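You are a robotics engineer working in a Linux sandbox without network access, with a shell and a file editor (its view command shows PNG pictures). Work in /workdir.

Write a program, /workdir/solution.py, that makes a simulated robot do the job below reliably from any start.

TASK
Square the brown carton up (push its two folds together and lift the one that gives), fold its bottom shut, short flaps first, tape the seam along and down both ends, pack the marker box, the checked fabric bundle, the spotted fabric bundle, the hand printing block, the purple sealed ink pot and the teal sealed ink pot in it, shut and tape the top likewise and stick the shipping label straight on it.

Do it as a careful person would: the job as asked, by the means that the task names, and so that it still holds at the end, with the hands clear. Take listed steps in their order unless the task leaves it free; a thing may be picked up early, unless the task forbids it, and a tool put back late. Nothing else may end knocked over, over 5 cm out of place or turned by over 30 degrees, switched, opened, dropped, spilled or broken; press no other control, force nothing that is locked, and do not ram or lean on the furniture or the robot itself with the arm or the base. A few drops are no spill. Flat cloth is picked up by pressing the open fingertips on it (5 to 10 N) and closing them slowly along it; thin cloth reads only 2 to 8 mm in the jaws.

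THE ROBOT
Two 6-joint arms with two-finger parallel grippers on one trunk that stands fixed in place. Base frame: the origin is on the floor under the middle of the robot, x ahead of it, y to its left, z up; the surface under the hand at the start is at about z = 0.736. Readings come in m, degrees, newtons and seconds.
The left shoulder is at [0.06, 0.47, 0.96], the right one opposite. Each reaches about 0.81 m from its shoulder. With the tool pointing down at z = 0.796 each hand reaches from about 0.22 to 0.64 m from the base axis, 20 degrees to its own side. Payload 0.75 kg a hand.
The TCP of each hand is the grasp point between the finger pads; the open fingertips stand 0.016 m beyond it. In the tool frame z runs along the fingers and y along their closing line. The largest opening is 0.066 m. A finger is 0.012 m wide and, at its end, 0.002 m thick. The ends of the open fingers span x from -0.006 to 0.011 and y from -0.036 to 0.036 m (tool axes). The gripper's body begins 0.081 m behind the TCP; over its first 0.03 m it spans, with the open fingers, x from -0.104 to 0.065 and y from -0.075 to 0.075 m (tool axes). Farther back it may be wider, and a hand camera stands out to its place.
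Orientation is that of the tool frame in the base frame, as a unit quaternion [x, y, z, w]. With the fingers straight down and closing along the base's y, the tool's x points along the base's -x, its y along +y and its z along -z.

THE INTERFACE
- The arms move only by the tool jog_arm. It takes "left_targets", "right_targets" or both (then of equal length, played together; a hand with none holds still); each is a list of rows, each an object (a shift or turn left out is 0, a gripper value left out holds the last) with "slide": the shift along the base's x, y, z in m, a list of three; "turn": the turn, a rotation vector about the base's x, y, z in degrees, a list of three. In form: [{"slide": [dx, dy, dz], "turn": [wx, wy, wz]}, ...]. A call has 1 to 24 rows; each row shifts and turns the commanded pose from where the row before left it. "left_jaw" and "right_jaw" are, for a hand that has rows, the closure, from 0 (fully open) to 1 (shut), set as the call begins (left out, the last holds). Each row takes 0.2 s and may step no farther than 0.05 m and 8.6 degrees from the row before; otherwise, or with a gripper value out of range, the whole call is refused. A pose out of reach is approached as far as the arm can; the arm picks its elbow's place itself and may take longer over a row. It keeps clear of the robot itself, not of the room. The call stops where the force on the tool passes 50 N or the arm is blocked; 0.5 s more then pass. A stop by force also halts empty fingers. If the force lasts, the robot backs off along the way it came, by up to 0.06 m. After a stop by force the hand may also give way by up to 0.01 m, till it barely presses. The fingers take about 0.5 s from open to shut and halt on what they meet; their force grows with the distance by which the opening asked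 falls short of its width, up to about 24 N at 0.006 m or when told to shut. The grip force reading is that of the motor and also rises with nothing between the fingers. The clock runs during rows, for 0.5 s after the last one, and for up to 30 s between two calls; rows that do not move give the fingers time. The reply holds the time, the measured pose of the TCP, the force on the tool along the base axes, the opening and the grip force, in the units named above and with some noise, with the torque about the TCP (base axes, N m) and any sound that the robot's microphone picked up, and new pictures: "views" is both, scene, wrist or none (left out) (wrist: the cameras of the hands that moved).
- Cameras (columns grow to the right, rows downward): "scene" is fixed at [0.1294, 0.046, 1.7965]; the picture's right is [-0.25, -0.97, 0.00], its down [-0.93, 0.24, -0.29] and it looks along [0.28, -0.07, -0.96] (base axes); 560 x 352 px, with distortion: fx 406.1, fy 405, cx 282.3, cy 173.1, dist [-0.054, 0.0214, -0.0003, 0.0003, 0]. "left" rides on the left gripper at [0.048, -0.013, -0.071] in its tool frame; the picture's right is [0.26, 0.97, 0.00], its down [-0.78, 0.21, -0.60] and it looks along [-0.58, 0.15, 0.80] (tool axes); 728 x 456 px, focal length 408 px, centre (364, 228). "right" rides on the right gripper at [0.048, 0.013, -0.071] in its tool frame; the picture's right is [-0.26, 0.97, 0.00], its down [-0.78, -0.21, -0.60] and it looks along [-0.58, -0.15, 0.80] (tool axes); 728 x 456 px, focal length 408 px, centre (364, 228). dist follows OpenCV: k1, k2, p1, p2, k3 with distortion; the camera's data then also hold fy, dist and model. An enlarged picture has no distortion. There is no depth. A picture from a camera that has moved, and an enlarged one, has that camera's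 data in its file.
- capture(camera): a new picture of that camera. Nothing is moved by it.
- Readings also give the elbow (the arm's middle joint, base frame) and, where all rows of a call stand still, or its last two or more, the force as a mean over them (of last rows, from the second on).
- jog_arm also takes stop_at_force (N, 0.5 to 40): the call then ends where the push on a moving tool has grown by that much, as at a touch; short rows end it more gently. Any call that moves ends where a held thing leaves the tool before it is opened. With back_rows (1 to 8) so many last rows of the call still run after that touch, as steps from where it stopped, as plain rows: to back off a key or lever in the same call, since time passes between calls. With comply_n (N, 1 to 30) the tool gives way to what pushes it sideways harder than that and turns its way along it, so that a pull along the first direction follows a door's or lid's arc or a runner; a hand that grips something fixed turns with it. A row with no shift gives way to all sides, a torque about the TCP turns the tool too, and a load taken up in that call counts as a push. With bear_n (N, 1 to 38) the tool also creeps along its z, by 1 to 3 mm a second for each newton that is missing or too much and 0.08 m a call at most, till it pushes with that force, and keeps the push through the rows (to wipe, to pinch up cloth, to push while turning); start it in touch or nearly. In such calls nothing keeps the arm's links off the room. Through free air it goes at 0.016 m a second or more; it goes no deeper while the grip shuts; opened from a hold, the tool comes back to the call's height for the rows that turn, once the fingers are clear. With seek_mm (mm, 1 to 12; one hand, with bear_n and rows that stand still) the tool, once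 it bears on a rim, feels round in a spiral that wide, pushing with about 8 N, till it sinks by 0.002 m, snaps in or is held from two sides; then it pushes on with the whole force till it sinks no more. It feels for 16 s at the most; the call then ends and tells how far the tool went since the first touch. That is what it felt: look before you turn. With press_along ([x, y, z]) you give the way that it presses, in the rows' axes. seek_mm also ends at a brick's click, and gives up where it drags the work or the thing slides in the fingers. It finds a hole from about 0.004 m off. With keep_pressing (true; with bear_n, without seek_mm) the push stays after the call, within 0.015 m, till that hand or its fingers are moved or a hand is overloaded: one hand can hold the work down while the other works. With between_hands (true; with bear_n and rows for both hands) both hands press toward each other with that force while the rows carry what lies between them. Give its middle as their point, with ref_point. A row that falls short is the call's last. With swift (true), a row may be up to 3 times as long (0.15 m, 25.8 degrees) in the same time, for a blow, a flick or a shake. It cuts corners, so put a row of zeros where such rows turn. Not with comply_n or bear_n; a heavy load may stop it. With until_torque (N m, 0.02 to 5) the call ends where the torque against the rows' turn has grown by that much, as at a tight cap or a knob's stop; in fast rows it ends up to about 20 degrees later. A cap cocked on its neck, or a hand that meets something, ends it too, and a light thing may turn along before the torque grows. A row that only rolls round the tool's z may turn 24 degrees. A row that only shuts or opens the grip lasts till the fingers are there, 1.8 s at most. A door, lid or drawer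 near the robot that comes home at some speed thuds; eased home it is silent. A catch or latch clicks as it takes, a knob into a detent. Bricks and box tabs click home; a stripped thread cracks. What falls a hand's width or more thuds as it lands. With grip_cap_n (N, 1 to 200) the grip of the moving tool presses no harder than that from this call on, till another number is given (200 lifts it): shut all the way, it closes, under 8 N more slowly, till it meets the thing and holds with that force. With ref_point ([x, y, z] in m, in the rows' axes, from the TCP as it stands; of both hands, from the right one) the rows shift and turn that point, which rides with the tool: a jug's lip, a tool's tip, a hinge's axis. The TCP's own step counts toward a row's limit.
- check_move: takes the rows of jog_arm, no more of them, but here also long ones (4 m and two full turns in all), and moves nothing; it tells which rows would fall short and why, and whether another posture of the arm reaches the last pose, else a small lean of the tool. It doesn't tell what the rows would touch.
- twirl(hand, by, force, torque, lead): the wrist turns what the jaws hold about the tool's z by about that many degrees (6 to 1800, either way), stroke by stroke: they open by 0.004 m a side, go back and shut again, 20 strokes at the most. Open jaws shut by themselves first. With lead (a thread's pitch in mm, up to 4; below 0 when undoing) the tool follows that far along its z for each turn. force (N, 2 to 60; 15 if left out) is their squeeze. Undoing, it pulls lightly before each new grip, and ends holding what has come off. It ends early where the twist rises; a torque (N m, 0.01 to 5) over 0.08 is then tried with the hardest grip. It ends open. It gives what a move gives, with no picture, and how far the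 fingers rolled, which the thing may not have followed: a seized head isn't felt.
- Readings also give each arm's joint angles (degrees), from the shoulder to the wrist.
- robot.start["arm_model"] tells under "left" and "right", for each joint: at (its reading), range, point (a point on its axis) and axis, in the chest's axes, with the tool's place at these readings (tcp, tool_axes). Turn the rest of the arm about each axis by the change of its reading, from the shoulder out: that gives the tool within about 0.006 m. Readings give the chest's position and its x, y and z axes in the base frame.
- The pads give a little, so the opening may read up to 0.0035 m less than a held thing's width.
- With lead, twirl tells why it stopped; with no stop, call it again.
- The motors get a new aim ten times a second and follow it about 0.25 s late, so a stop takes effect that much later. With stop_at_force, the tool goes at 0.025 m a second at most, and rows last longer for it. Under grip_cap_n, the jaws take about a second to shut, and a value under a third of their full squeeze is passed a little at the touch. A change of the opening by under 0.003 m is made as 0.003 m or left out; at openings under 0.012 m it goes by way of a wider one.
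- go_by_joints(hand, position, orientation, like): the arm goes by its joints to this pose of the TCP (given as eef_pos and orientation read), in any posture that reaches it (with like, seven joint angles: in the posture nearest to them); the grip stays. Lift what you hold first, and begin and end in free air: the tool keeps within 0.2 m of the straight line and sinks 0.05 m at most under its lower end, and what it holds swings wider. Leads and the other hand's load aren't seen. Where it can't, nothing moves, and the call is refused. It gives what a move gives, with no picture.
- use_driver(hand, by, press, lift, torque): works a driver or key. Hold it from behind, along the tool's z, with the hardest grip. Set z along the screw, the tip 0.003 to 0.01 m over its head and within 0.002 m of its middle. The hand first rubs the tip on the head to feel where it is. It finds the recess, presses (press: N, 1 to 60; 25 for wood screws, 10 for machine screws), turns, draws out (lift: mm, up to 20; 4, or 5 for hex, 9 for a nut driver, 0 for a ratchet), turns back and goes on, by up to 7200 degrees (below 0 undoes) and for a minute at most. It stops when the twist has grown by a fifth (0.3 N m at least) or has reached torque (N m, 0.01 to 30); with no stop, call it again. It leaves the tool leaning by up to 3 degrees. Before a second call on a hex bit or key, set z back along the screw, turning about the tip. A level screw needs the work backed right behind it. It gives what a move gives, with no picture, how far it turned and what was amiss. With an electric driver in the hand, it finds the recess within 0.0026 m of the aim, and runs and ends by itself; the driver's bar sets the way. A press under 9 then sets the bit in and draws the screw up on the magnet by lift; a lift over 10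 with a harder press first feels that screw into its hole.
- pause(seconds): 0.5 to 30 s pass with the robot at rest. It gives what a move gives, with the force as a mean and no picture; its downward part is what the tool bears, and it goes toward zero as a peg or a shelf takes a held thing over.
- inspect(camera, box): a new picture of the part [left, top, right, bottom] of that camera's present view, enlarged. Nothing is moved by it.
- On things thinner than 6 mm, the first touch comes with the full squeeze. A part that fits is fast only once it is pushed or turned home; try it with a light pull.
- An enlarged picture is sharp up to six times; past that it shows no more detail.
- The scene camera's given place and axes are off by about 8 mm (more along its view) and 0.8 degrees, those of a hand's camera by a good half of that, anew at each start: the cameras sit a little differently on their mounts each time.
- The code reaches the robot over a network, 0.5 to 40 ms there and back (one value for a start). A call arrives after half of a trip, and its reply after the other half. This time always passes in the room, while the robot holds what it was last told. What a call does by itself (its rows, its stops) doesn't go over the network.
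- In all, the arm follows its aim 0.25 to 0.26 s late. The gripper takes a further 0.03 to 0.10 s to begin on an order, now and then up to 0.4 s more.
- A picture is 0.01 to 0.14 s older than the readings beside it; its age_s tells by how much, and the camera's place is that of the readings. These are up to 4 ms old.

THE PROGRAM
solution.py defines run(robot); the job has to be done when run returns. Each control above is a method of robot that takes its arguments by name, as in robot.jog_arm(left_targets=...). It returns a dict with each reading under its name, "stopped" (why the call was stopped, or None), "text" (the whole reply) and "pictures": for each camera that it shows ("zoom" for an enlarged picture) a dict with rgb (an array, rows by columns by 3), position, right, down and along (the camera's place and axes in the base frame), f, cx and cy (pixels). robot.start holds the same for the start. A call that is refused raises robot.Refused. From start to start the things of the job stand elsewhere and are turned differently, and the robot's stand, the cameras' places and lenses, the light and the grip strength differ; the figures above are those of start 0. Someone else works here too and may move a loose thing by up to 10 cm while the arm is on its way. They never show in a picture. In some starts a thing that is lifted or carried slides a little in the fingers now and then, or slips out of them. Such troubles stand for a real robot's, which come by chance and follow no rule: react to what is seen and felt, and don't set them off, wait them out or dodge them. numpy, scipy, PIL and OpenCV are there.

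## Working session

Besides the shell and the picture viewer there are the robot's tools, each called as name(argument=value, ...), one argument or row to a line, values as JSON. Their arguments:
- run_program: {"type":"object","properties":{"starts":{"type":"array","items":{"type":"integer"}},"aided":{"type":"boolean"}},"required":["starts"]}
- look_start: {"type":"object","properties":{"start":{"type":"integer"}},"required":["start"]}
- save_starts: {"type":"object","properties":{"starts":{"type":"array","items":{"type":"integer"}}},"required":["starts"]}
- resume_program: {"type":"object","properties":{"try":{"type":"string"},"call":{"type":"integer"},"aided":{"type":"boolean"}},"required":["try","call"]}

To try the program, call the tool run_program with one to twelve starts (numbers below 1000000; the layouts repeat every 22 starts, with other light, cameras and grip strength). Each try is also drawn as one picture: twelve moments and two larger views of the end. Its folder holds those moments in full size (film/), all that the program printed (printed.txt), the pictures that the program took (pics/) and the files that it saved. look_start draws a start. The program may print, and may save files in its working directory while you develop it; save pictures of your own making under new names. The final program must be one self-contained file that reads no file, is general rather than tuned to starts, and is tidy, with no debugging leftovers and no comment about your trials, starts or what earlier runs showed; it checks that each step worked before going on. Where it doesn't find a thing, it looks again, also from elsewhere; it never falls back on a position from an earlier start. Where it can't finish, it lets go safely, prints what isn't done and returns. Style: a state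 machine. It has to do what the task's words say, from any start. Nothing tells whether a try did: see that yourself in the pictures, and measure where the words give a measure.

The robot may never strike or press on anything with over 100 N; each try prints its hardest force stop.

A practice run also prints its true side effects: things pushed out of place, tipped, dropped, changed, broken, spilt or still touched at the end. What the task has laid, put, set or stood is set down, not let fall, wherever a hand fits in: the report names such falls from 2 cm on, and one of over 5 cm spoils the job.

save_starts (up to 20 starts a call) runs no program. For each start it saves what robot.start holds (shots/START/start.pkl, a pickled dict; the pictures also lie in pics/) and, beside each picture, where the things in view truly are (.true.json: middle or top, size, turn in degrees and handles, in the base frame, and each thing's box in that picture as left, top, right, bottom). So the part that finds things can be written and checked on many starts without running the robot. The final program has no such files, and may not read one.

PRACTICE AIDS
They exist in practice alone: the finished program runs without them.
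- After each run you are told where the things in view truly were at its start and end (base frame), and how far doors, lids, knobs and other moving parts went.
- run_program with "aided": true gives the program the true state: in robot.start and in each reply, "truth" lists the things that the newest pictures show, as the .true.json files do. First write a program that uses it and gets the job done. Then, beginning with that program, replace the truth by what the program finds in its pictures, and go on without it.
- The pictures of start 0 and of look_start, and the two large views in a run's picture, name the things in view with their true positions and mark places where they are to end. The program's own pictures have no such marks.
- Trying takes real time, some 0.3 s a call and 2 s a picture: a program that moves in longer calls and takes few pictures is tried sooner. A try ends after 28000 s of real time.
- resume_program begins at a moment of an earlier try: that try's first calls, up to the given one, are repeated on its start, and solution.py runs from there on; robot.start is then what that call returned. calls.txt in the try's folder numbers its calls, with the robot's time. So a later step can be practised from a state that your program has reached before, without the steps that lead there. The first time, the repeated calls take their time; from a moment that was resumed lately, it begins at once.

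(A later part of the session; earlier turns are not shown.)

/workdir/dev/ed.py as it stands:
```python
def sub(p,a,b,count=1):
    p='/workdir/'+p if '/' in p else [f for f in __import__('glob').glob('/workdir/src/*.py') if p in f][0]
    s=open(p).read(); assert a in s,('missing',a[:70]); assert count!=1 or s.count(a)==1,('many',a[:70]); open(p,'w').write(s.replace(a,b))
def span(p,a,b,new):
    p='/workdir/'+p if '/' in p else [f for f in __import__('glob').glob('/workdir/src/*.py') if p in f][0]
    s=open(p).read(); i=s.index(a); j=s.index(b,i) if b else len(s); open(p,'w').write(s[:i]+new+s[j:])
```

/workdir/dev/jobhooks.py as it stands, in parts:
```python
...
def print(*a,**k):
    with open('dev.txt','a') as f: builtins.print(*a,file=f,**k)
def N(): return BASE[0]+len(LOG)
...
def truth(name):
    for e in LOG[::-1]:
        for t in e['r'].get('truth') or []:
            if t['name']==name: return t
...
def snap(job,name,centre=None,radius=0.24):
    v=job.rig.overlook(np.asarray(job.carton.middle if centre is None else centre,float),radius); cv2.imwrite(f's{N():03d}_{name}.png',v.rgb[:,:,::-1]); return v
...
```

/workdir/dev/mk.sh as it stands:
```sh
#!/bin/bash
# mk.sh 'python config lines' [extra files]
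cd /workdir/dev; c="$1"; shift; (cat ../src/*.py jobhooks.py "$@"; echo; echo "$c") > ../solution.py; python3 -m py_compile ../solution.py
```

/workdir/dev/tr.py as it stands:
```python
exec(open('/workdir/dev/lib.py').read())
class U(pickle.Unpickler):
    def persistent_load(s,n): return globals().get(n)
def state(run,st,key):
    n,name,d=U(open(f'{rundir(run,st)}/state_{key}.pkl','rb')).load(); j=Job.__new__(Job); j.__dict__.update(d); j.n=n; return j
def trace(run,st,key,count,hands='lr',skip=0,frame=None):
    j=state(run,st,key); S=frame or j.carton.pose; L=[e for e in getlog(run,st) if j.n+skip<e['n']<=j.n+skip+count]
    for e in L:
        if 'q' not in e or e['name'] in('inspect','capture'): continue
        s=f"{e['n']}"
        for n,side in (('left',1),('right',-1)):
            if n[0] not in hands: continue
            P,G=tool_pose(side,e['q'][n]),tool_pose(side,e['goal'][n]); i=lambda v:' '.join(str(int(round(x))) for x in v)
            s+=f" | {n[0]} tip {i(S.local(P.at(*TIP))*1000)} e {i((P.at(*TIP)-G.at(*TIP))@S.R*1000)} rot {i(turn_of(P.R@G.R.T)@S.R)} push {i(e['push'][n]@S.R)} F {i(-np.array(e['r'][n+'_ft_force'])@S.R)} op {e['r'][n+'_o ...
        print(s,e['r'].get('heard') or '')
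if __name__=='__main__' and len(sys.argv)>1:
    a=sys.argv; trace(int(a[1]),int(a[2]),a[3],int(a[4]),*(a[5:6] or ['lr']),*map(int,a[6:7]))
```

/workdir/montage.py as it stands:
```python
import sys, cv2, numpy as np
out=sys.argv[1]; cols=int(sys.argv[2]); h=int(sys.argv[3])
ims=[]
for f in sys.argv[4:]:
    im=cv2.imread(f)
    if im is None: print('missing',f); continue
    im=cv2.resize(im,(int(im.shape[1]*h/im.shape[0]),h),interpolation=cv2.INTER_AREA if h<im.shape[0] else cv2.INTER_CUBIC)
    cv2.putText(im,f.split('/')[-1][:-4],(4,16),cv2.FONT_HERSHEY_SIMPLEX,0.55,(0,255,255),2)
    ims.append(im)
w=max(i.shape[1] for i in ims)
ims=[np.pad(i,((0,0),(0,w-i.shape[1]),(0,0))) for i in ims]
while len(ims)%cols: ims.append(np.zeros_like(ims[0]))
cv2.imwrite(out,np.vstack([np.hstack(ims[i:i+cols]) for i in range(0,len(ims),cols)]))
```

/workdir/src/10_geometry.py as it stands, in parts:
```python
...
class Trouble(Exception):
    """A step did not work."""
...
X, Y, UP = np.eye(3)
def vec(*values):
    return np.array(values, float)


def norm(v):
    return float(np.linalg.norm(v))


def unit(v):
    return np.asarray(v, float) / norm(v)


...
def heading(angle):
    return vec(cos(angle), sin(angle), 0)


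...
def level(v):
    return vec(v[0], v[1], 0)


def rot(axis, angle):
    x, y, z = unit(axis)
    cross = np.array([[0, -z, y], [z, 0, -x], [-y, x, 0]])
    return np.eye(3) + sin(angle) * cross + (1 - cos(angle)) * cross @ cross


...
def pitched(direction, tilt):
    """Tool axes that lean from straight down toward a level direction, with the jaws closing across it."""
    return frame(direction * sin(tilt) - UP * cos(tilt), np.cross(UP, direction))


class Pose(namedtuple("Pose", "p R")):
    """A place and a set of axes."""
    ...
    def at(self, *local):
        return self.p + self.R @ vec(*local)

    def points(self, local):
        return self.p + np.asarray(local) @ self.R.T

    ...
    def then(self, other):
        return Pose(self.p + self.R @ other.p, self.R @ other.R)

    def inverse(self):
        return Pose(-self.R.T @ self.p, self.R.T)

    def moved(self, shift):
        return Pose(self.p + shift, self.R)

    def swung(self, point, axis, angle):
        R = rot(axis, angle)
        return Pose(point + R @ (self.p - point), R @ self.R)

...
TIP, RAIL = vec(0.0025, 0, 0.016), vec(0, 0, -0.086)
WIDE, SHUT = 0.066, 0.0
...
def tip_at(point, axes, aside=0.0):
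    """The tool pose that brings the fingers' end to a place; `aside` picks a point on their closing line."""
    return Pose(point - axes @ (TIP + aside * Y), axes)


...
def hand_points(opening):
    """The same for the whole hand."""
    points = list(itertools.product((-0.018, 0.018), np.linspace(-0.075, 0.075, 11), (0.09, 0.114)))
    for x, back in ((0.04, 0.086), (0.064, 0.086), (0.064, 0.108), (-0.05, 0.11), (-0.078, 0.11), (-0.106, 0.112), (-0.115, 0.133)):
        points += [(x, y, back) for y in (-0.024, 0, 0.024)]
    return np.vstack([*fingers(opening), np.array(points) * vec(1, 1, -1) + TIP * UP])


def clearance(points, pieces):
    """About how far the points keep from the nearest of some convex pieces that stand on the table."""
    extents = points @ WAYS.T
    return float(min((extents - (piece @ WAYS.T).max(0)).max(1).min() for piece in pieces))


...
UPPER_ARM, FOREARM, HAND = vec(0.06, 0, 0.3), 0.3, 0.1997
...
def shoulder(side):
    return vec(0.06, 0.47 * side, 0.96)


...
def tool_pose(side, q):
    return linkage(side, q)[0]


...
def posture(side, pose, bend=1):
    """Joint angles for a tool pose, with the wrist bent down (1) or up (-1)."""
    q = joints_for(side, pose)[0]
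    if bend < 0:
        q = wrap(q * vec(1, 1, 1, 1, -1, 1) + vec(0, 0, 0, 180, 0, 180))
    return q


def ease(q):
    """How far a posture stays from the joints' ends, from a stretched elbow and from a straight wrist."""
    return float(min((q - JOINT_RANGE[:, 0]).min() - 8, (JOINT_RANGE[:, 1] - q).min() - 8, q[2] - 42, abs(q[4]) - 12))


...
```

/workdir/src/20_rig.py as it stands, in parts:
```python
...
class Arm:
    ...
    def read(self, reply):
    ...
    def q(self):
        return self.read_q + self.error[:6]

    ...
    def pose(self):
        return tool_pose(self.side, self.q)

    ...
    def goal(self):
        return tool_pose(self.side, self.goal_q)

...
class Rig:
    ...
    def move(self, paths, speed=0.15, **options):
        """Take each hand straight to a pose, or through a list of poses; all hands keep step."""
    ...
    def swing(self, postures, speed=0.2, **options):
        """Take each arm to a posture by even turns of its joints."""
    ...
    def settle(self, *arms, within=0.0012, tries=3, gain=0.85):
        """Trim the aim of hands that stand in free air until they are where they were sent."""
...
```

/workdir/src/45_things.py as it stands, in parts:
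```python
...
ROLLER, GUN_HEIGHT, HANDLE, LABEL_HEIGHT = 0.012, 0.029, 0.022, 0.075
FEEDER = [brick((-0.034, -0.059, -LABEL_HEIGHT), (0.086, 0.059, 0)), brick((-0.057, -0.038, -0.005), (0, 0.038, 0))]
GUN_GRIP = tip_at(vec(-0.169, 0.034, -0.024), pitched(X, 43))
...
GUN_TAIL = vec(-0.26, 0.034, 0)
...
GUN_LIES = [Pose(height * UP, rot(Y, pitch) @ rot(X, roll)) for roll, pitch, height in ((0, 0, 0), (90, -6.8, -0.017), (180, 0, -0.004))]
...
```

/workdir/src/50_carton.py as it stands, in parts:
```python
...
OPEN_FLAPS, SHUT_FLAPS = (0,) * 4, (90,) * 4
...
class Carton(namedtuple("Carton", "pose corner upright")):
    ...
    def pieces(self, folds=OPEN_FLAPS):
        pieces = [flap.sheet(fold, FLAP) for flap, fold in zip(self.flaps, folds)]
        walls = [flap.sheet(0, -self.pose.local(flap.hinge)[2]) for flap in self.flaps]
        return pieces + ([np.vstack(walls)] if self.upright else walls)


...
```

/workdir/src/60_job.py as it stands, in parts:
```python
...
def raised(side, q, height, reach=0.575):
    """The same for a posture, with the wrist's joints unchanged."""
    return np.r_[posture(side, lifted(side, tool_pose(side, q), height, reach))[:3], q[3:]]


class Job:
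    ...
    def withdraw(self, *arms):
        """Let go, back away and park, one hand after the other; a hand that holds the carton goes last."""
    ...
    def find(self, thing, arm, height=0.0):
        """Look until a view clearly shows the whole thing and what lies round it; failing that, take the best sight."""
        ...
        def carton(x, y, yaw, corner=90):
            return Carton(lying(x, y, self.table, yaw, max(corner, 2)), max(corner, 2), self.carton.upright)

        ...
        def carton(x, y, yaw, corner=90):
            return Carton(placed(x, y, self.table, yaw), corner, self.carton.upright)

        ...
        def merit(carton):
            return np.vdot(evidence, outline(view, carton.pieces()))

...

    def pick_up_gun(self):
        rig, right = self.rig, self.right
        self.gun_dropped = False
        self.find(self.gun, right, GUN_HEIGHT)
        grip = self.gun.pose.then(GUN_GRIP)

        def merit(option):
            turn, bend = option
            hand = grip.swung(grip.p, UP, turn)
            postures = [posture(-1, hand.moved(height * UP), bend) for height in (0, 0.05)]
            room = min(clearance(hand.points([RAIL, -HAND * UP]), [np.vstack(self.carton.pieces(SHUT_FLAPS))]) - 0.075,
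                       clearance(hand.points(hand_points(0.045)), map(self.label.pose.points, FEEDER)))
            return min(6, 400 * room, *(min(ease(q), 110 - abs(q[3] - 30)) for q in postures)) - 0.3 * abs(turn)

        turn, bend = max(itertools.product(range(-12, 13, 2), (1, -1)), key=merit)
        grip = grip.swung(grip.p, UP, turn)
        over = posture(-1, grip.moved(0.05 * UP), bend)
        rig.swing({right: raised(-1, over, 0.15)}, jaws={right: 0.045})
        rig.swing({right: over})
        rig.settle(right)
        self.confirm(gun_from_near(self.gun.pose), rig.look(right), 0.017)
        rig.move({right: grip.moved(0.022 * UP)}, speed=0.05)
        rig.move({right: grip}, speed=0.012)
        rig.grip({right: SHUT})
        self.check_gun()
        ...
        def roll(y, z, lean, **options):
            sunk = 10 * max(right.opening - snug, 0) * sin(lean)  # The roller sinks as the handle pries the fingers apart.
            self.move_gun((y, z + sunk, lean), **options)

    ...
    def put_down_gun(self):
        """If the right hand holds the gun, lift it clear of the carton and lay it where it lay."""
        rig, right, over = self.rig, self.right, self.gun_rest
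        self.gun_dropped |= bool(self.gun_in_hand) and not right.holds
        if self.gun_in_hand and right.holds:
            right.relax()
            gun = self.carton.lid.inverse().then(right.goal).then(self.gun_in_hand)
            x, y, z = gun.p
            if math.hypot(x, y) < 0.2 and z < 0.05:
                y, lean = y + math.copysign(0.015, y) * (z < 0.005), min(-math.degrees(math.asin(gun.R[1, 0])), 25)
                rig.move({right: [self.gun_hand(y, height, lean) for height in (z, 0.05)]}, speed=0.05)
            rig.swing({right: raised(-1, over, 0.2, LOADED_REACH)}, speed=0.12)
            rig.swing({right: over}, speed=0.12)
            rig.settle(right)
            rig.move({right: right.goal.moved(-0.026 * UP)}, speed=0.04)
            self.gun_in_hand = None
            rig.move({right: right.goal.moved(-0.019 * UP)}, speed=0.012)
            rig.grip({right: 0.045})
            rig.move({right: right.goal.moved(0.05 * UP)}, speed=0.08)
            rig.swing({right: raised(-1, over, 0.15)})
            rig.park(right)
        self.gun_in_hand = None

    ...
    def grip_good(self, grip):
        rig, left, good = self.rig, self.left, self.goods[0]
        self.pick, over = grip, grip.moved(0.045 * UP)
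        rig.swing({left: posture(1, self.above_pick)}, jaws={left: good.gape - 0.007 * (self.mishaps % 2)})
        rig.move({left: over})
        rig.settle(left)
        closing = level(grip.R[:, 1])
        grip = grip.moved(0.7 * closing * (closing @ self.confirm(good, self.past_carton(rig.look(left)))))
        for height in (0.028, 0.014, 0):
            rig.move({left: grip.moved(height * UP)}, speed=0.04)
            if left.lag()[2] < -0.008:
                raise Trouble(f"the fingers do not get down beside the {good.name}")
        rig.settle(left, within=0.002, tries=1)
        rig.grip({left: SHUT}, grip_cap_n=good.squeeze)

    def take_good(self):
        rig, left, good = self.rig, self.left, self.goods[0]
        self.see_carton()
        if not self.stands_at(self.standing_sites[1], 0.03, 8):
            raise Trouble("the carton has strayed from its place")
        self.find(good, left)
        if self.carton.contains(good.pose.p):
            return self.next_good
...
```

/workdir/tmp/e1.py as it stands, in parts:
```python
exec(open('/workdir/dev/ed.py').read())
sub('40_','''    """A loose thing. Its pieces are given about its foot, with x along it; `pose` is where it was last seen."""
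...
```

```bash
cd /workdir; cat > tmp/e2.py <<'E'
exec(open('/workdir/dev/ed.py').read())
span('60_','    def pick_up_gun(self):','        over = posture(-1, grip.moved(0.05 * UP), bend)','''    def gun_grip(self):
        """The hand's easiest pose on the handle, the way that its wrist bends there, and its merit."""
        grip = self.gun.pose.then(GUN_GRIP)

        def option(turn, bend):
            hand = grip.swung(grip.p, UP, turn)
            postures = [posture(-1, hand.moved(height * UP), bend) for height in (0, 0.05)]
            room = min(clearance(hand.points([RAIL, -HAND * UP]), [np.vstack(self.carton.pieces(SHUT_FLAPS))]) - 0.075,
                       clearance(hand.points(hand_points(0.045)), map(self.label.pose.points, FEEDER)))
            return hand, bend, min(6, 400 * room, *(min(ease(q), 110 - abs(q[3] - 30)) for q in postures)) - 0.3 * abs(turn)

        return max((option(turn, bend) for turn in range(-12, 13, 2) for bend in (1, -1)), key=lambda option: option[2])

    def find_gun(self):
        """If the gun has fallen so that the hand cannot take it as usual, it is first laid right."""
        gun, right = self.gun, self.right
        self.find(gun, right, GUN_HEIGHT)
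        if gun.pose.R[2, 1] > 0.5:
            self.tip_gun()
            self.find(gun, right, GUN_HEIGHT)
        if gun.pose.R[2, 2] < -0.5 or gun.lies is GUN_LIES and gun.pose.R[2, 2] > 0.5 and self.gun_grip()[2] < -18:
            self.swing_gun_round()
            self.find(gun, right, GUN_HEIGHT)
        if gun.pose.R[2, 2] < 0.5:
            raise Trouble("the tape gun does not lie on its side")

    def tip_gun(self):
        """Tip a gun that stands upright onto its side, by the top of its roll."""
        rig, right, gun = self.rig, self.right, self.gun.pose
        top = gun.at(-0.1045, 0.098, 0)
        outward = level(top - shoulder(-1))
        axes = pitched(unit(outward), np.interp(norm(outward), [0.45, 0.7], [0, 50]))
        way = [tip_at(top + gap * gun.R[:, 2], axes) for gap in (0.05, -0.04)]
        rig.swing({right: raised(-1, posture(-1, way[0]), 0.15)}, jaws={right: SHUT})
        rig.move({right: [way[0].moved(0.04 * UP), *way]}, speed=0.05)
        self.withdraw(right)

    def swing_gun_round(self):
        """Take the gun by the end of its handle, so loosely that it hangs when lifted; turn it, and lay it where it lay."""
        rig, right, gun = self.rig, self.right, self.gun.pose
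        home = tool_pose(-1, self.gun_rest).moved(-0.05 * UP).then(GUN_GRIP.inverse())

        def taking(lean, turn):
            axes = pitched(heading(gun.yaw + turn), lean) @ rot(UP, 180 * (gun.R[2, 2] < 0))
            return tip_at(level(gun.at(*GUN_TAIL) + 0.022 * axes[:, 2]) + (right.table + 0.006) * UP, axes)

        def laying(slope, lean):
            return home.then(Pose(rot(Y, slope) @ GUN_TAIL - 0.006 * UP, pitched(X, lean)))

        grip = max((taking(lean, turn) for turn in (0, 5, -5, 10, -10) for lean in (0, 15, -15, 30, -30)),
                   key=lambda pose: min(ease(posture(-1, pose)), -2))
        rig.swing({right: raised(-1, posture(-1, grip), 0.25)}, jaws={right: 0.05})
        rig.swing({right: posture(-1, grip.moved(0.055 * UP))})
        rig.settle(right)
        rig.move({right: grip}, speed=0.02)
        self.grip_gently(right, HANDLE, 10)
        self.check_gun()
        self.rise(right, 0.3)
        rig.swing({right: posture(-1, laying(0, 0).moved(0.3 * UP))}, speed=0.1)
        self.check_gun()
        rig.move({right: [laying(slope, 0.6 * slope) for slope in (85, 70, 55, 40, 25, 10, 0)]}, speed=0.06)
        rig.grip({right: 0.05}, grip_cap_n=200)
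        self.withdraw(right)

    def pick_up_gun(self):
        rig, right = self.rig, self.right
        self.gun_dropped = False
        self.find_gun()
        grip, bend, _ = self.gun_grip()
''')
sub('60_','''        self.gun_dropped |= bool(self.gun_in_hand) and not right.holds
        if self.gun_in_hand and right.holds:
''','''        if self.gun_in_hand and not right.holds:
            self.gun_dropped, self.gun.lies = True, GUN_LIES
        elif self.gun_in_hand:
''')
sub('60_','''        rig.settle(left, within=0.002, tries=1)
        rig.grip({left: SHUT}, grip_cap_n=good.squeeze)
''','''        rig.settle(left, within=0.002, tries=1)
        self.grip_gently(left, good.width, good.squeeze)

    def grip_gently(self, arm, width, force):
        """A gentle grip is slow, and stalls while a fingertip brushes the table."""
        self.rig.grip({arm: SHUT}, grip_cap_n=force)
        for _ in range(2):
            if arm.opening > width + 0.002:
                self.rig.move({arm: arm.goal.moved(0.002 * UP)}, speed=0.003)
''')
E
python3 tmp/e2.py; cat > tmp/h7.py <<'E'
exec(open('/workdir/dev/cv.py').read())
R=[]
for f in sorted(glob.glob('/workdir/runs/1[3-5]*_start*/state_t*_near_end*.pkl')):
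    run,st=f.split('/')[3].split('_start'); key=f.split('state_')[1][:-4]
    try: j=state(run,st,key); R.append((round(j.gun_grip()[2]),int(run),int(st)))
    except Exception as e: pass
print(len(R),sorted(set(R))[:25])
E
python3 tmp/h7.py; cat > dev/x_gun.py <<'E'
def gtruth(j,tag):
    v=snap(j,tag,vec(0.48,-0.33,0.85),0.25); t=truth('red tape gun'); r=j.right
    print('  ',N(),tag,'tip',r.pose.at(*TIP).round(3),'op',r.opening,j.rig.reply['right_grip_force'],'q',r.q.round(),t and (t['centre'],t['yaw'],t['tilt'],t['foot_top_z']))
class DevJob(DevJob):
    def exp(self):
        right=self.right; self.find(self.gun,right,GUN_HEIGHT); grip,bend,_=self.gun_grip(); self.gun_rest=posture(-1,grip.moved(0.05*UP),bend); self.gun.lies=GUN_LIES
        gtruth(self,'before')
        g=self.gun.pose; self.gun.pose=g.swung(g.at(*GUN_TAIL),g.R[:,0],180)
        self.swing_gun_round(); gtruth(self,'flipped')
        return self.exp2
    def exp2(self):
        self.find_gun(); gtruth(self,'righted')
    def check_gun(self):
        gtruth(self,'check'); super().check_gun()
    def rise(self,*a):
        super().rise(*a); gtruth(self,'risen')
E
grep "line_up t" runs/152_start60/dev.txt; dev/mk.sh "RESUME=('152_start60','line_up','exp'); STOP='REVIEW'" x_gun.py
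```

```text
146 [(-8, 151, 1047), (-7, 144, 1047), (-7, 151, 57), (-6, 133, 35), (-4, 135, 27), (-3, 151, 57), (-1, 144, 1015), (-1, 151, 1047), (0, 133, 35), (3, 130, 15), (3, 133, 21), (3, 133, 23), (3, 144, 1015), (3, 151, 1052), (3, 152, 59), (3, 152, 63), (4, 131, 18), (4, 132, 15), (4, 133, 20), (4, 133, 22), (4, 133, 23), (4, 133, 24), (4, 133, 25), (4, 133, 29), (4, 133, 40)]
== 58 line_up t=68 k=1.10
```

resume_program(
  try="152_start60",
  call=58,
  aided=true,
)

```text
start 60: the program ran to its end; ended at 179 s after 56 calls; force stops 1, the hardest at 50 N; side effects: kit gun is still touched; picture: runs/153_start60/film.png
truly, at the start (base frame, m): brown carton middle [0.451, 0.044, 0.735], turned -92.0 degrees; marker box middle [0.633, 0.264, 0.743], turned -96.0 degrees; brown carton inside top [0.407, 0.046, 0.821], turned -92.0 degrees; checked fabric bundle middle [0.381, 0.337, 0.749], turned -87.0 degrees; spotted fabric bundle middle [0.526, 0.332, 0.749], turned -87.0 degrees; hand printing block middle [0.532, 0.232, 0.754], turned -84.0 degrees; sealed ink pot middle [0.352, 0.238, 0.753], turned -72.0 degrees; sealed ink pot middle [0.442, 0.235, 0.753], turned -72.0 degrees; shipping label middle [0.429, -0.495, 0.808], turned -92.0 degrees; brown carton back bottom flap middle [0.352, -0.122, 0.744], turned to 0.0 degrees (shut 90.0, open 0.0); brown carton front bottom flap middle [0.358, 0.047, 0.735], turned to 0.0 degrees (shut 90.0, open 0.0); brown carton back wall middle [0.446, -0.125, 0.744], turned to 178.0 degrees (shut 90.0, open 0.0); brown carton left bottom flap middle [0.363, 0.082, 0.741], turned to 0.0 degrees (shut 90.0, open 0.0); brown carton left wall middle [0.452, 0.08, 0.741], turned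 to 2.0 degrees (shut 90.0, open 0.0); brown carton back top flap middle [0.54, -0.128, 0.744], turned to 0.0 degrees (shut 90.0, open 0.0); brown carton left top flap middle [0.542, 0.077, 0.741], turned to 0.0 degrees (shut 90.0, open 0.0)
truly, at the end (base frame, m): brown carton middle [0.451, 0.044, 0.735], turned -92.0 degrees; marker box middle [0.633, 0.264, 0.743], turned -96.0 degrees; brown carton inside top [0.407, 0.046, 0.821], turned -92.0 degrees; checked fabric bundle middle [0.381, 0.337, 0.749], turned -87.0 degrees; spotted fabric bundle middle [0.526, 0.332, 0.749], turned -87.0 degrees; hand printing block middle [0.532, 0.232, 0.754], turned -84.0 degrees; sealed ink pot middle [0.352, 0.238, 0.753], turned -72.0 degrees; sealed ink pot middle [0.442, 0.235, 0.753], turned -72.0 degrees; shipping label middle [0.429, -0.495, 0.808], turned -92.0 degrees; red tape gun middle [0.463, -0.355, 0.76], turned 1.0 degrees; label feeder middle [0.455, -0.496, 0.77], turned -92.0 degrees; brown carton right bottom flap middle [0.355, -0.158, 0.738], turned to -0.0 degrees (shut 90.0, open 0.0); brown carton back bottom flap middle [0.352, -0.122, 0.744], turned to 0.0 degrees (shut 90.0, open 0.0); brown carton back wall middle [0.446, -0.125, 0.744], turned to 178.0 degrees (shut 90.0, open 0.0); brown carton back top flap middle [0.54, -0.128, 0.744], turned to 0.0 degrees (shut 90.0, open 0.0); brown carton front bottom flap middle [0.358, 0.047, 0.735], turned to 0.0 degrees (shut 90.0, open 0.0)
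truly, parts that move: brown carton back bottom flap turns from 90 (shut) to 0 (open) degrees: 0 at the start, 0 to 0 on the way, 0 at the end; brown carton front bottom flap turns from 90 (shut) to 0 (open) degrees: 0 at the start, 0 to 0 on the way, 0 at the end; brown carton back wall turns from 90 (shut) to 0 (open) degrees: 178 at the start, 178 to 178 on the way, 178 at the end; brown carton left bottom flap turns from 90 (shut) to 0 (open) degrees: 0 at the start, 0 to 0 on the way, 0 at the end; brown carton left wall turns from 90 (shut) to 0 (open) degrees: 2 at the start, 2 to 2 on the way, 2 at the end; brown carton back top flap turns from 90 (shut) to 0 (open) degrees: 0 at the start, 0 to 0 on the way, 0 at the end; brown carton left top flap turns from 90 (shut) to 0 (open) degrees: 0 at the start, 0 to 0 on the way, 0 at the end; brown carton front top flap turns from 90 (shut) to 0 (open) degrees: 0 at the start, 0 to 0 on the way, 0 at the end
```

```bash
cd /workdir; d=$(ls -d runs/* | tail -1); cut -c1-200 $d/dev.txt; python3 montage.py tmp/m.png 4 300 $d/s*.png
```

```text
== 58 exp t=68 k=1.10
   61 before tip [ 0.238 -0.528  1.084] op 0.066 0.0 q [-13. -32. 112.  -4.  99. -14.] None
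   70 check tip [ 0.35  -0.366  0.739] op 0.0218 9.8 q [  20.   21.  131.   -0.   29. -163.] ([0.468, -0.344, 0.762], 2.0, 0, [0.733, 0.791])
   72 risen tip [ 0.35  -0.366  1.037] op 0.0218 9.6 q [  20.  -10.  102.    0.   88. -163.] ([0.341, -0.348, 0.925], -175.0, 102, [0.769, 1.082])
   75 check tip [ 0.348 -0.366  1.039] op 0.0218 9.6 q [ 20.  -9. 101.   0.  88.  17.] ([0.353, -0.38, 0.927], 2.0, 100, [0.771, 1.083])
   84 risen tip [ 0.349 -0.366  1.063] op 0.0659 0.1 q [ 20. -10.  97.  -0.  92.  17.] ([0.463, -0.371, 0.76], 3.0, 176, [0.72, 0.8])
   87 flipped tip [ 0.236 -0.519  1.081] op 0.0659 0.0 q [-15. -32. 113.  -0. 100. -15.] ([0.463, -0.369, 0.76], 3.0, 175, [0.718, 0.802])
== 87 exp2 t=136 k=1.10
114 STOPPED stopped in row 12 (right hand): the force on the tool passed its limit at 50 N (the readings are fro
exp2: stopped in row 12 (right hand): the force on the tool passed its limit at 50 N (the readings are from after the stop); the commanded pose is now the measured one
== 114 review_tube t=179 k=1.10
end 114
```

```bash
cd /workdir; ls; ls runs | tail -20; cat dev/x_gun.py 2>/dev/null || cat x_gun.py; cat dev/mk.sh; wc -l src/*
```

```text
__pycache__
cal
dev
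montage.py
pics
runs
shots
solution.py
src
src_081
src_097
src_103
src_106
src_110
src_114
src_128
src_133
src_135
src_136
src_144
src_151
src_152
src_old
start0
tmp
151_start52
151_start53
151_start54
151_start55
151_start56
151_start57
151_start58
152_start1037
152_start58
152_start59
152_start60
152_start61
152_start62
152_start63
152_start64
152_start65
152_start66
152_start67
152_start68
153_start60
def gtruth(j,tag):
    v=snap(j,tag,vec(0.48,-0.33,0.85),0.25); t=truth('red tape gun'); r=j.right
    print('  ',N(),tag,'tip',r.pose.at(*TIP).round(3),'op',r.opening,j.rig.reply['right_grip_force'],'q',r.q.round(),t and (t['centre'],t['yaw'],t['tilt'],t['foot_top_z']))
class DevJob(DevJob):
    def exp(self):
        right=self.right; self.find(self.gun,right,GUN_HEIGHT); grip,bend,_=self.gun_grip(); self.gun_rest=posture(-1,grip.moved(0.05*UP),bend); self.gun.lies=GUN_LIES
        gtruth(self,'before')
        g=self.gun.pose; self.gun.pose=g.swung(g.at(*GUN_TAIL),g.R[:,0],180)
        self.swing_gun_round(); gtruth(self,'flipped')
        return self.exp2
    def exp2(self):
        self.find_gun(); gtruth(self,'righted')
    def check_gun(self):
        gtruth(self,'check'); super().check_gun()
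    def rise(self,*a):
        super().rise(*a); gtruth(self,'risen')
#!/bin/bash
# mk.sh 'python config lines' [extra files]
cd /workdir/dev; c="$1"; shift; (cat ../src/*.py jobhooks.py "$@"; echo; echo "$c") > ../solution.py; python3 -m py_compile ../solution.py
   240 src/10_geometry.py
   352 src/20_rig.py
   163 src/30_calibration.py
   156 src/40_sight.py
    99 src/45_things.py
   192 src/50_carton.py
  1287 src/60_job.py
  2489 total
```

```bash
cd /workdir; diff -u src_152/60_job.py src/60_job.py; diff -u src_152/45_things.py src/45_things.py; diff -u src_152/20_rig.py src/20_rig.py
```

```text
--- src_152/60_job.py	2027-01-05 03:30:14.381285999 +0000
+++ src/60_job.py	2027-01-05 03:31:01.151681401 +0000
@@ -705,22 +705,75 @@
         self.put_down_gun()
         return self.review_flaps
 
-    def pick_up_gun(self):
-        rig, right = self.rig, self.right
-        self.gun_dropped = False
-        self.find(self.gun, right, GUN_HEIGHT)
+    def gun_grip(self):
+        """The hand's easiest pose on the handle, the way that its wrist bends there, and its merit."""
         grip = self.gun.pose.then(GUN_GRIP)
 
-        def merit(option):
-            turn, bend = option
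+        def option(turn, bend):
             hand = grip.swung(grip.p, UP, turn)
             postures = [posture(-1, hand.moved(height * UP), bend) for height in (0, 0.05)]
             room = min(clearance(hand.points([RAIL, -HAND * UP]), [np.vstack(self.carton.pieces(SHUT_FLAPS))]) - 0.075,
                        clearance(hand.points(hand_points(0.045)), map(self.label.pose.points, FEEDER)))
-            return min(6, 400 * room, *(min(ease(q), 110 - abs(q[3] - 30)) for q in postures)) - 0.3 * abs(turn)
+            return hand, bend, min(6, 400 * room, *(min(ease(q), 110 - abs(q[3] - 30)) for q in postures)) - 0.3 * abs(turn)
+
+        return max((option(turn, bend) for turn in range(-12, 13, 2) for bend in (1, -1)), key=lambda option: option[2])
+
+    def find_gun(self):
+        """If the gun has fallen so that the hand cannot take it as usual, it is first laid right."""
+        gun, right = self.gun, self.right
+        self.find(gun, right, GUN_HEIGHT)
+        if gun.pose.R[2, 1] > 0.5:
+            self.tip_gun()
+            self.find(gun, right, GUN_HEIGHT)
+        if gun.pose.R[2, 2] < -0.5 or gun.lies is GUN_LIES and gun.pose.R[2, 2] > 0.5 and self.gun_grip()[2] < -18:
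+            self.swing_gun_round()
+            self.find(gun, right, GUN_HEIGHT)
+        if gun.pose.R[2, 2] < 0.5:
+            raise Trouble("the tape gun does not lie on its side")
+
+    def tip_gun(self):
+        """Tip a gun that stands upright onto its side, by the top of its roll."""
+        rig, right, gun = self.rig, self.right, self.gun.pose
+        top = gun.at(-0.1045, 0.098, 0)
+        outward = level(top - shoulder(-1))
+        axes = pitched(unit(outward), np.interp(norm(outward), [0.45, 0.7], [0, 50]))
+        way = [tip_at(top + gap * gun.R[:, 2], axes) for gap in (0.05, -0.04)]
+        rig.swing({right: raised(-1, posture(-1, way[0]), 0.15)}, jaws={right: SHUT})
+        rig.move({right: [way[0].moved(0.04 * UP), *way]}, speed=0.05)
+        self.withdraw(right)
+
+    def swing_gun_round(self):
+        """Take the gun by the end of its handle, so loosely that it hangs when lifted; turn it, and lay it where it lay."""
+        rig, right, gun = self.rig, self.right, self.gun.pose
+        home = tool_pose(-1, self.gun_rest).moved(-0.05 * UP).then(GUN_GRIP.inverse())
+
+        def taking(lean, turn):
+            axes = pitched(heading(gun.yaw + turn), lean) @ rot(UP, 180 * (gun.R[2, 2] < 0))
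+            return tip_at(level(gun.at(*GUN_TAIL) + 0.022 * axes[:, 2]) + (right.table + 0.006) * UP, axes)
+
+        def laying(slope, lean):
+            return home.then(Pose(rot(Y, slope) @ GUN_TAIL - 0.006 * UP, pitched(X, lean)))
+
+        grip = max((taking(lean, turn) for turn in (0, 5, -5, 10, -10) for lean in (0, 15, -15, 30, -30)),
+                   key=lambda pose: min(ease(posture(-1, pose)), -2))
+        rig.swing({right: raised(-1, posture(-1, grip), 0.25)}, jaws={right: 0.05})
+        rig.swing({right: posture(-1, grip.moved(0.055 * UP))})
+        rig.settle(right)
+        rig.move({right: grip}, speed=0.02)
+        self.grip_gently(right, HANDLE, 10)
+        self.check_gun()
+        self.rise(right, 0.3)
+        rig.swing({right: posture(-1, laying(0, 0).moved(0.3 * UP))}, speed=0.1)
+        self.check_gun()
+        rig.move({right: [laying(slope, 0.6 * slope) for slope in (85, 70, 55, 40, 25, 10, 0)]}, speed=0.06)
+        rig.grip({right: 0.05}, grip_cap_n=200)
+        self.withdraw(right)
 
-        turn, bend = max(itertools.product(range(-12, 13, 2), (1, -1)), key=merit)
-        grip = grip.swung(grip.p, UP, turn)
+    def pick_up_gun(self):
+        rig, right = self.rig, self.right
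+        self.gun_dropped = False
+        self.find_gun()
+        grip, bend, _ = self.gun_grip()
         over = posture(-1, grip.moved(0.05 * UP), bend)
         rig.swing({right: raised(-1, over, 0.15)}, jaws={right: 0.045})
         rig.swing({right: over})
@@ -862,8 +915,9 @@
     def put_down_gun(self):
         """If the right hand holds the gun, lift it clear of the carton and lay it where it lay."""
         rig, right, over = self.rig, self.right, self.gun_rest
-        self.gun_dropped |= bool(self.gun_in_hand) and not right.holds
-        if self.gun_in_hand and right.holds:
+        if self.gun_in_hand and not right.holds:
+            self.gun_dropped, self.gun.lies = True, GUN_LIES
+        elif self.gun_in_hand:
             right.relax()
             gun = self.carton.lid.inverse().then(right.goal).then(self.gun_in_hand)
             x, y, z = gun.p
@@ -1013,7 +1067,14 @@
             if left.lag()[2] < -0.008:
                 raise Trouble(f"the fingers do not get down beside the {good.name}")
         rig.settle(left, within=0.002, tries=1)
-        rig.grip({left: SHUT}, grip_cap_n=good.squeeze)
+        self.grip_gently(left, good.width, good.squeeze)
+
+    def grip_gently(self, arm, width, force):
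+        """A gentle grip is slow, and stalls while a fingertip brushes the table."""
+        self.rig.grip({arm: SHUT}, grip_cap_n=force)
+        for _ in range(2):
+            if arm.opening > width + 0.002:
+                self.rig.move({arm: arm.goal.moved(0.002 * UP)}, speed=0.003)
 
     def take_good(self):
         rig, left, good = self.rig, self.left, self.goods[0]
--- src_152/45_things.py	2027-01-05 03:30:14.379609119 +0000
+++ src/45_things.py	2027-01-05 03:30:22.700112913 +0000
@@ -70,6 +70,9 @@
            drum(-0.1045, 0.059, 0.036, 0.024, 0.024)]
 GUN_TAPE = [drum(-0.1045, 0.059, 0.054, -0.024, 0.024),
             np.vstack([drum(0, 0, ROLLER, -0.024, 0.024), drum(-0.06, 0.07, 0.001, -0.024, 0.024)])]
+GUN_TAIL = vec(-0.26, 0.034, 0)
+# Once it has fallen, it may also stand on its roller and its handle, or lie upside down.
+GUN_LIES = [Pose(height * UP, rot(Y, pitch) @ rot(X, roll)) for roll, pitch, height in ((0, 0, 0), (90, -6.8, -0.017), (180, 0, -0.004))]
 
 
 def gun_held(droop=0.0, along=0.0, across=0.0):
```

```bash
cd /workdir; cat runs/153_start60/dev.txt | tail -40; cat runs/153_start60/printed.txt | tail -30; cat dev/tr.py; cat tmp/h6.py; tail -12 runs/153_start60/calls.txt | cut -c1-300
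```

```text
== 58 exp t=68 k=1.10
   61 before tip [ 0.238 -0.528  1.084] op 0.066 0.0 q [-13. -32. 112.  -4.  99. -14.] None
   70 check tip [ 0.35  -0.366  0.739] op 0.0218 9.8 q [  20.   21.  131.   -0.   29. -163.] ([0.468, -0.344, 0.762], 2.0, 0, [0.733, 0.791])
   72 risen tip [ 0.35  -0.366  1.037] op 0.0218 9.6 q [  20.  -10.  102.    0.   88. -163.] ([0.341, -0.348, 0.925], -175.0, 102, [0.769, 1.082])
   75 check tip [ 0.348 -0.366  1.039] op 0.0218 9.6 q [ 20.  -9. 101.   0.  88.  17.] ([0.353, -0.38, 0.927], 2.0, 100, [0.771, 1.083])
   84 risen tip [ 0.349 -0.366  1.063] op 0.0659 0.1 q [ 20. -10.  97.  -0.  92.  17.] ([0.463, -0.371, 0.76], 3.0, 176, [0.72, 0.8])
   87 flipped tip [ 0.236 -0.519  1.081] op 0.0659 0.0 q [-15. -32. 113.  -0. 100. -15.] ([0.463, -0.369, 0.76], 3.0, 175, [0.718, 0.802])
== 87 exp2 t=136 k=1.10
114 STOPPED stopped in row 12 (right hand): the force on the tool passed its limit at 50 N (the readings are fro
exp2: stopped in row 12 (right hand): the force on the tool passed its limit at 50 N (the readings are from after the stop); the commanded pose is now the measured one
== 114 review_tube t=179 k=1.10
end 114
exec(open('/workdir/dev/lib.py').read())
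class U(pickle.Unpickler):
    def persistent_load(s,n): return globals().get(n)
def state(run,st,key):
    n,name,d=U(open(f'{rundir(run,st)}/state_{key}.pkl','rb')).load(); j=Job.__new__(Job); j.__dict__.update(d); j.n=n; return j
def trace(run,st,key,count,hands='lr',skip=0,frame=None):
    j=state(run,st,key); S=frame or j.carton.pose; L=[e for e in getlog(run,st) if j.n+skip<e['n']<=j.n+skip+count]
    for e in L:
        if 'q' not in e or e['name'] in('inspect','capture'): continue
        s=f"{e['n']}"
        for n,side in (('left',1),('right',-1)):
            if n[0] not in hands: continue
            P,G=tool_pose(side,e['q'][n]),tool_pose(side,e['goal'][n]); i=lambda v:' '.join(str(int(round(x))) for x in v)
            s+=f" | {n[0]} tip {i(S.local(P.at(*TIP))*1000)} e {i((P.at(*TIP)-G.at(*TIP))@S.R*1000)} rot {i(turn_of(P.R@G.R.T)@S.R)} push {i(e['push'][n]@S.R)} F {i(-np.array(e['r'][n+'_ft_force'])@S.R)} op {e['r'][n+'_opening']*1000:.1f}"
        print(s,e['r'].get('heard') or '')
if __name__=='__main__' and len(sys.argv)>1:
    a=sys.argv; trace(int(a[1]),int(a[2]),a[3],int(a[4]),*(a[5:6] or ['lr']),*map(int,a[6:7]))
exec(open('/workdir/dev/cv.py').read())
ims=[]
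for x in sys.argv[1:]:
    run,st,n=map(int,x.split('_')); v=getview(run,st,n); L=getlog(run,st)
    t=min([(abs(e['n']-n)+1000*(e['n']<n-12),i,t) for i,e in enumerate(L) for t in (e['r'].get('truth') or []) if 'gun' in t['name']])[2]
    j=state(run,st,'take_gun'); v=j.past_carton(v) if 0 else v
    g=tape_gun(); g.lies=GUN_LIES; t0=time.time()
    P=g.search(v,j.table+GUN_HEIGHT,np.array(t['centre']),0.12); im=v.rgb.copy()
    for p in P[:1]:
        sc=[]
        for lie in GUN_LIES:
            g.lies=[lie]; q=g.match(v,vec(*p.at(*g.patch_at)[:2],j.table+GUN_HEIGHT)); sc.append(np.vdot(v.evidence(g.colours),outline(v,g.at(q))))
        print(x,'tilt',t['tilt'],'seen',round(math.degrees(math.acos(p.R[2,2]))),'lik %.2f'%g.likeness(v,p),np.round(np.array(sc)/max(sc),2),((p.local(t['centre'])-(-0.1415,0.0505,-0.002))*1000).round(),round(wrap(p.yaw-t['yaw'])),round(time.time()-t0,1)); drawn(v,g.at(p),im=im)
    if not P: print(x,'none')
    ims.append(cv2.resize(im,(560,352)))
out(tile(ims,3))
103 148.9 s capture
104 152.1 s jog_arm
105 154.4 s jog_arm
106 154.4 s capture
107 156.4 s jog_arm
108 161.3 s jog_arm
109 161.3 s capture
110 165.9 s jog_arm
111 170.4 s jog_arm
112 173.8 s jog_arm
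113 176.1 s jog_arm
114 179.1 s jog_arm
```

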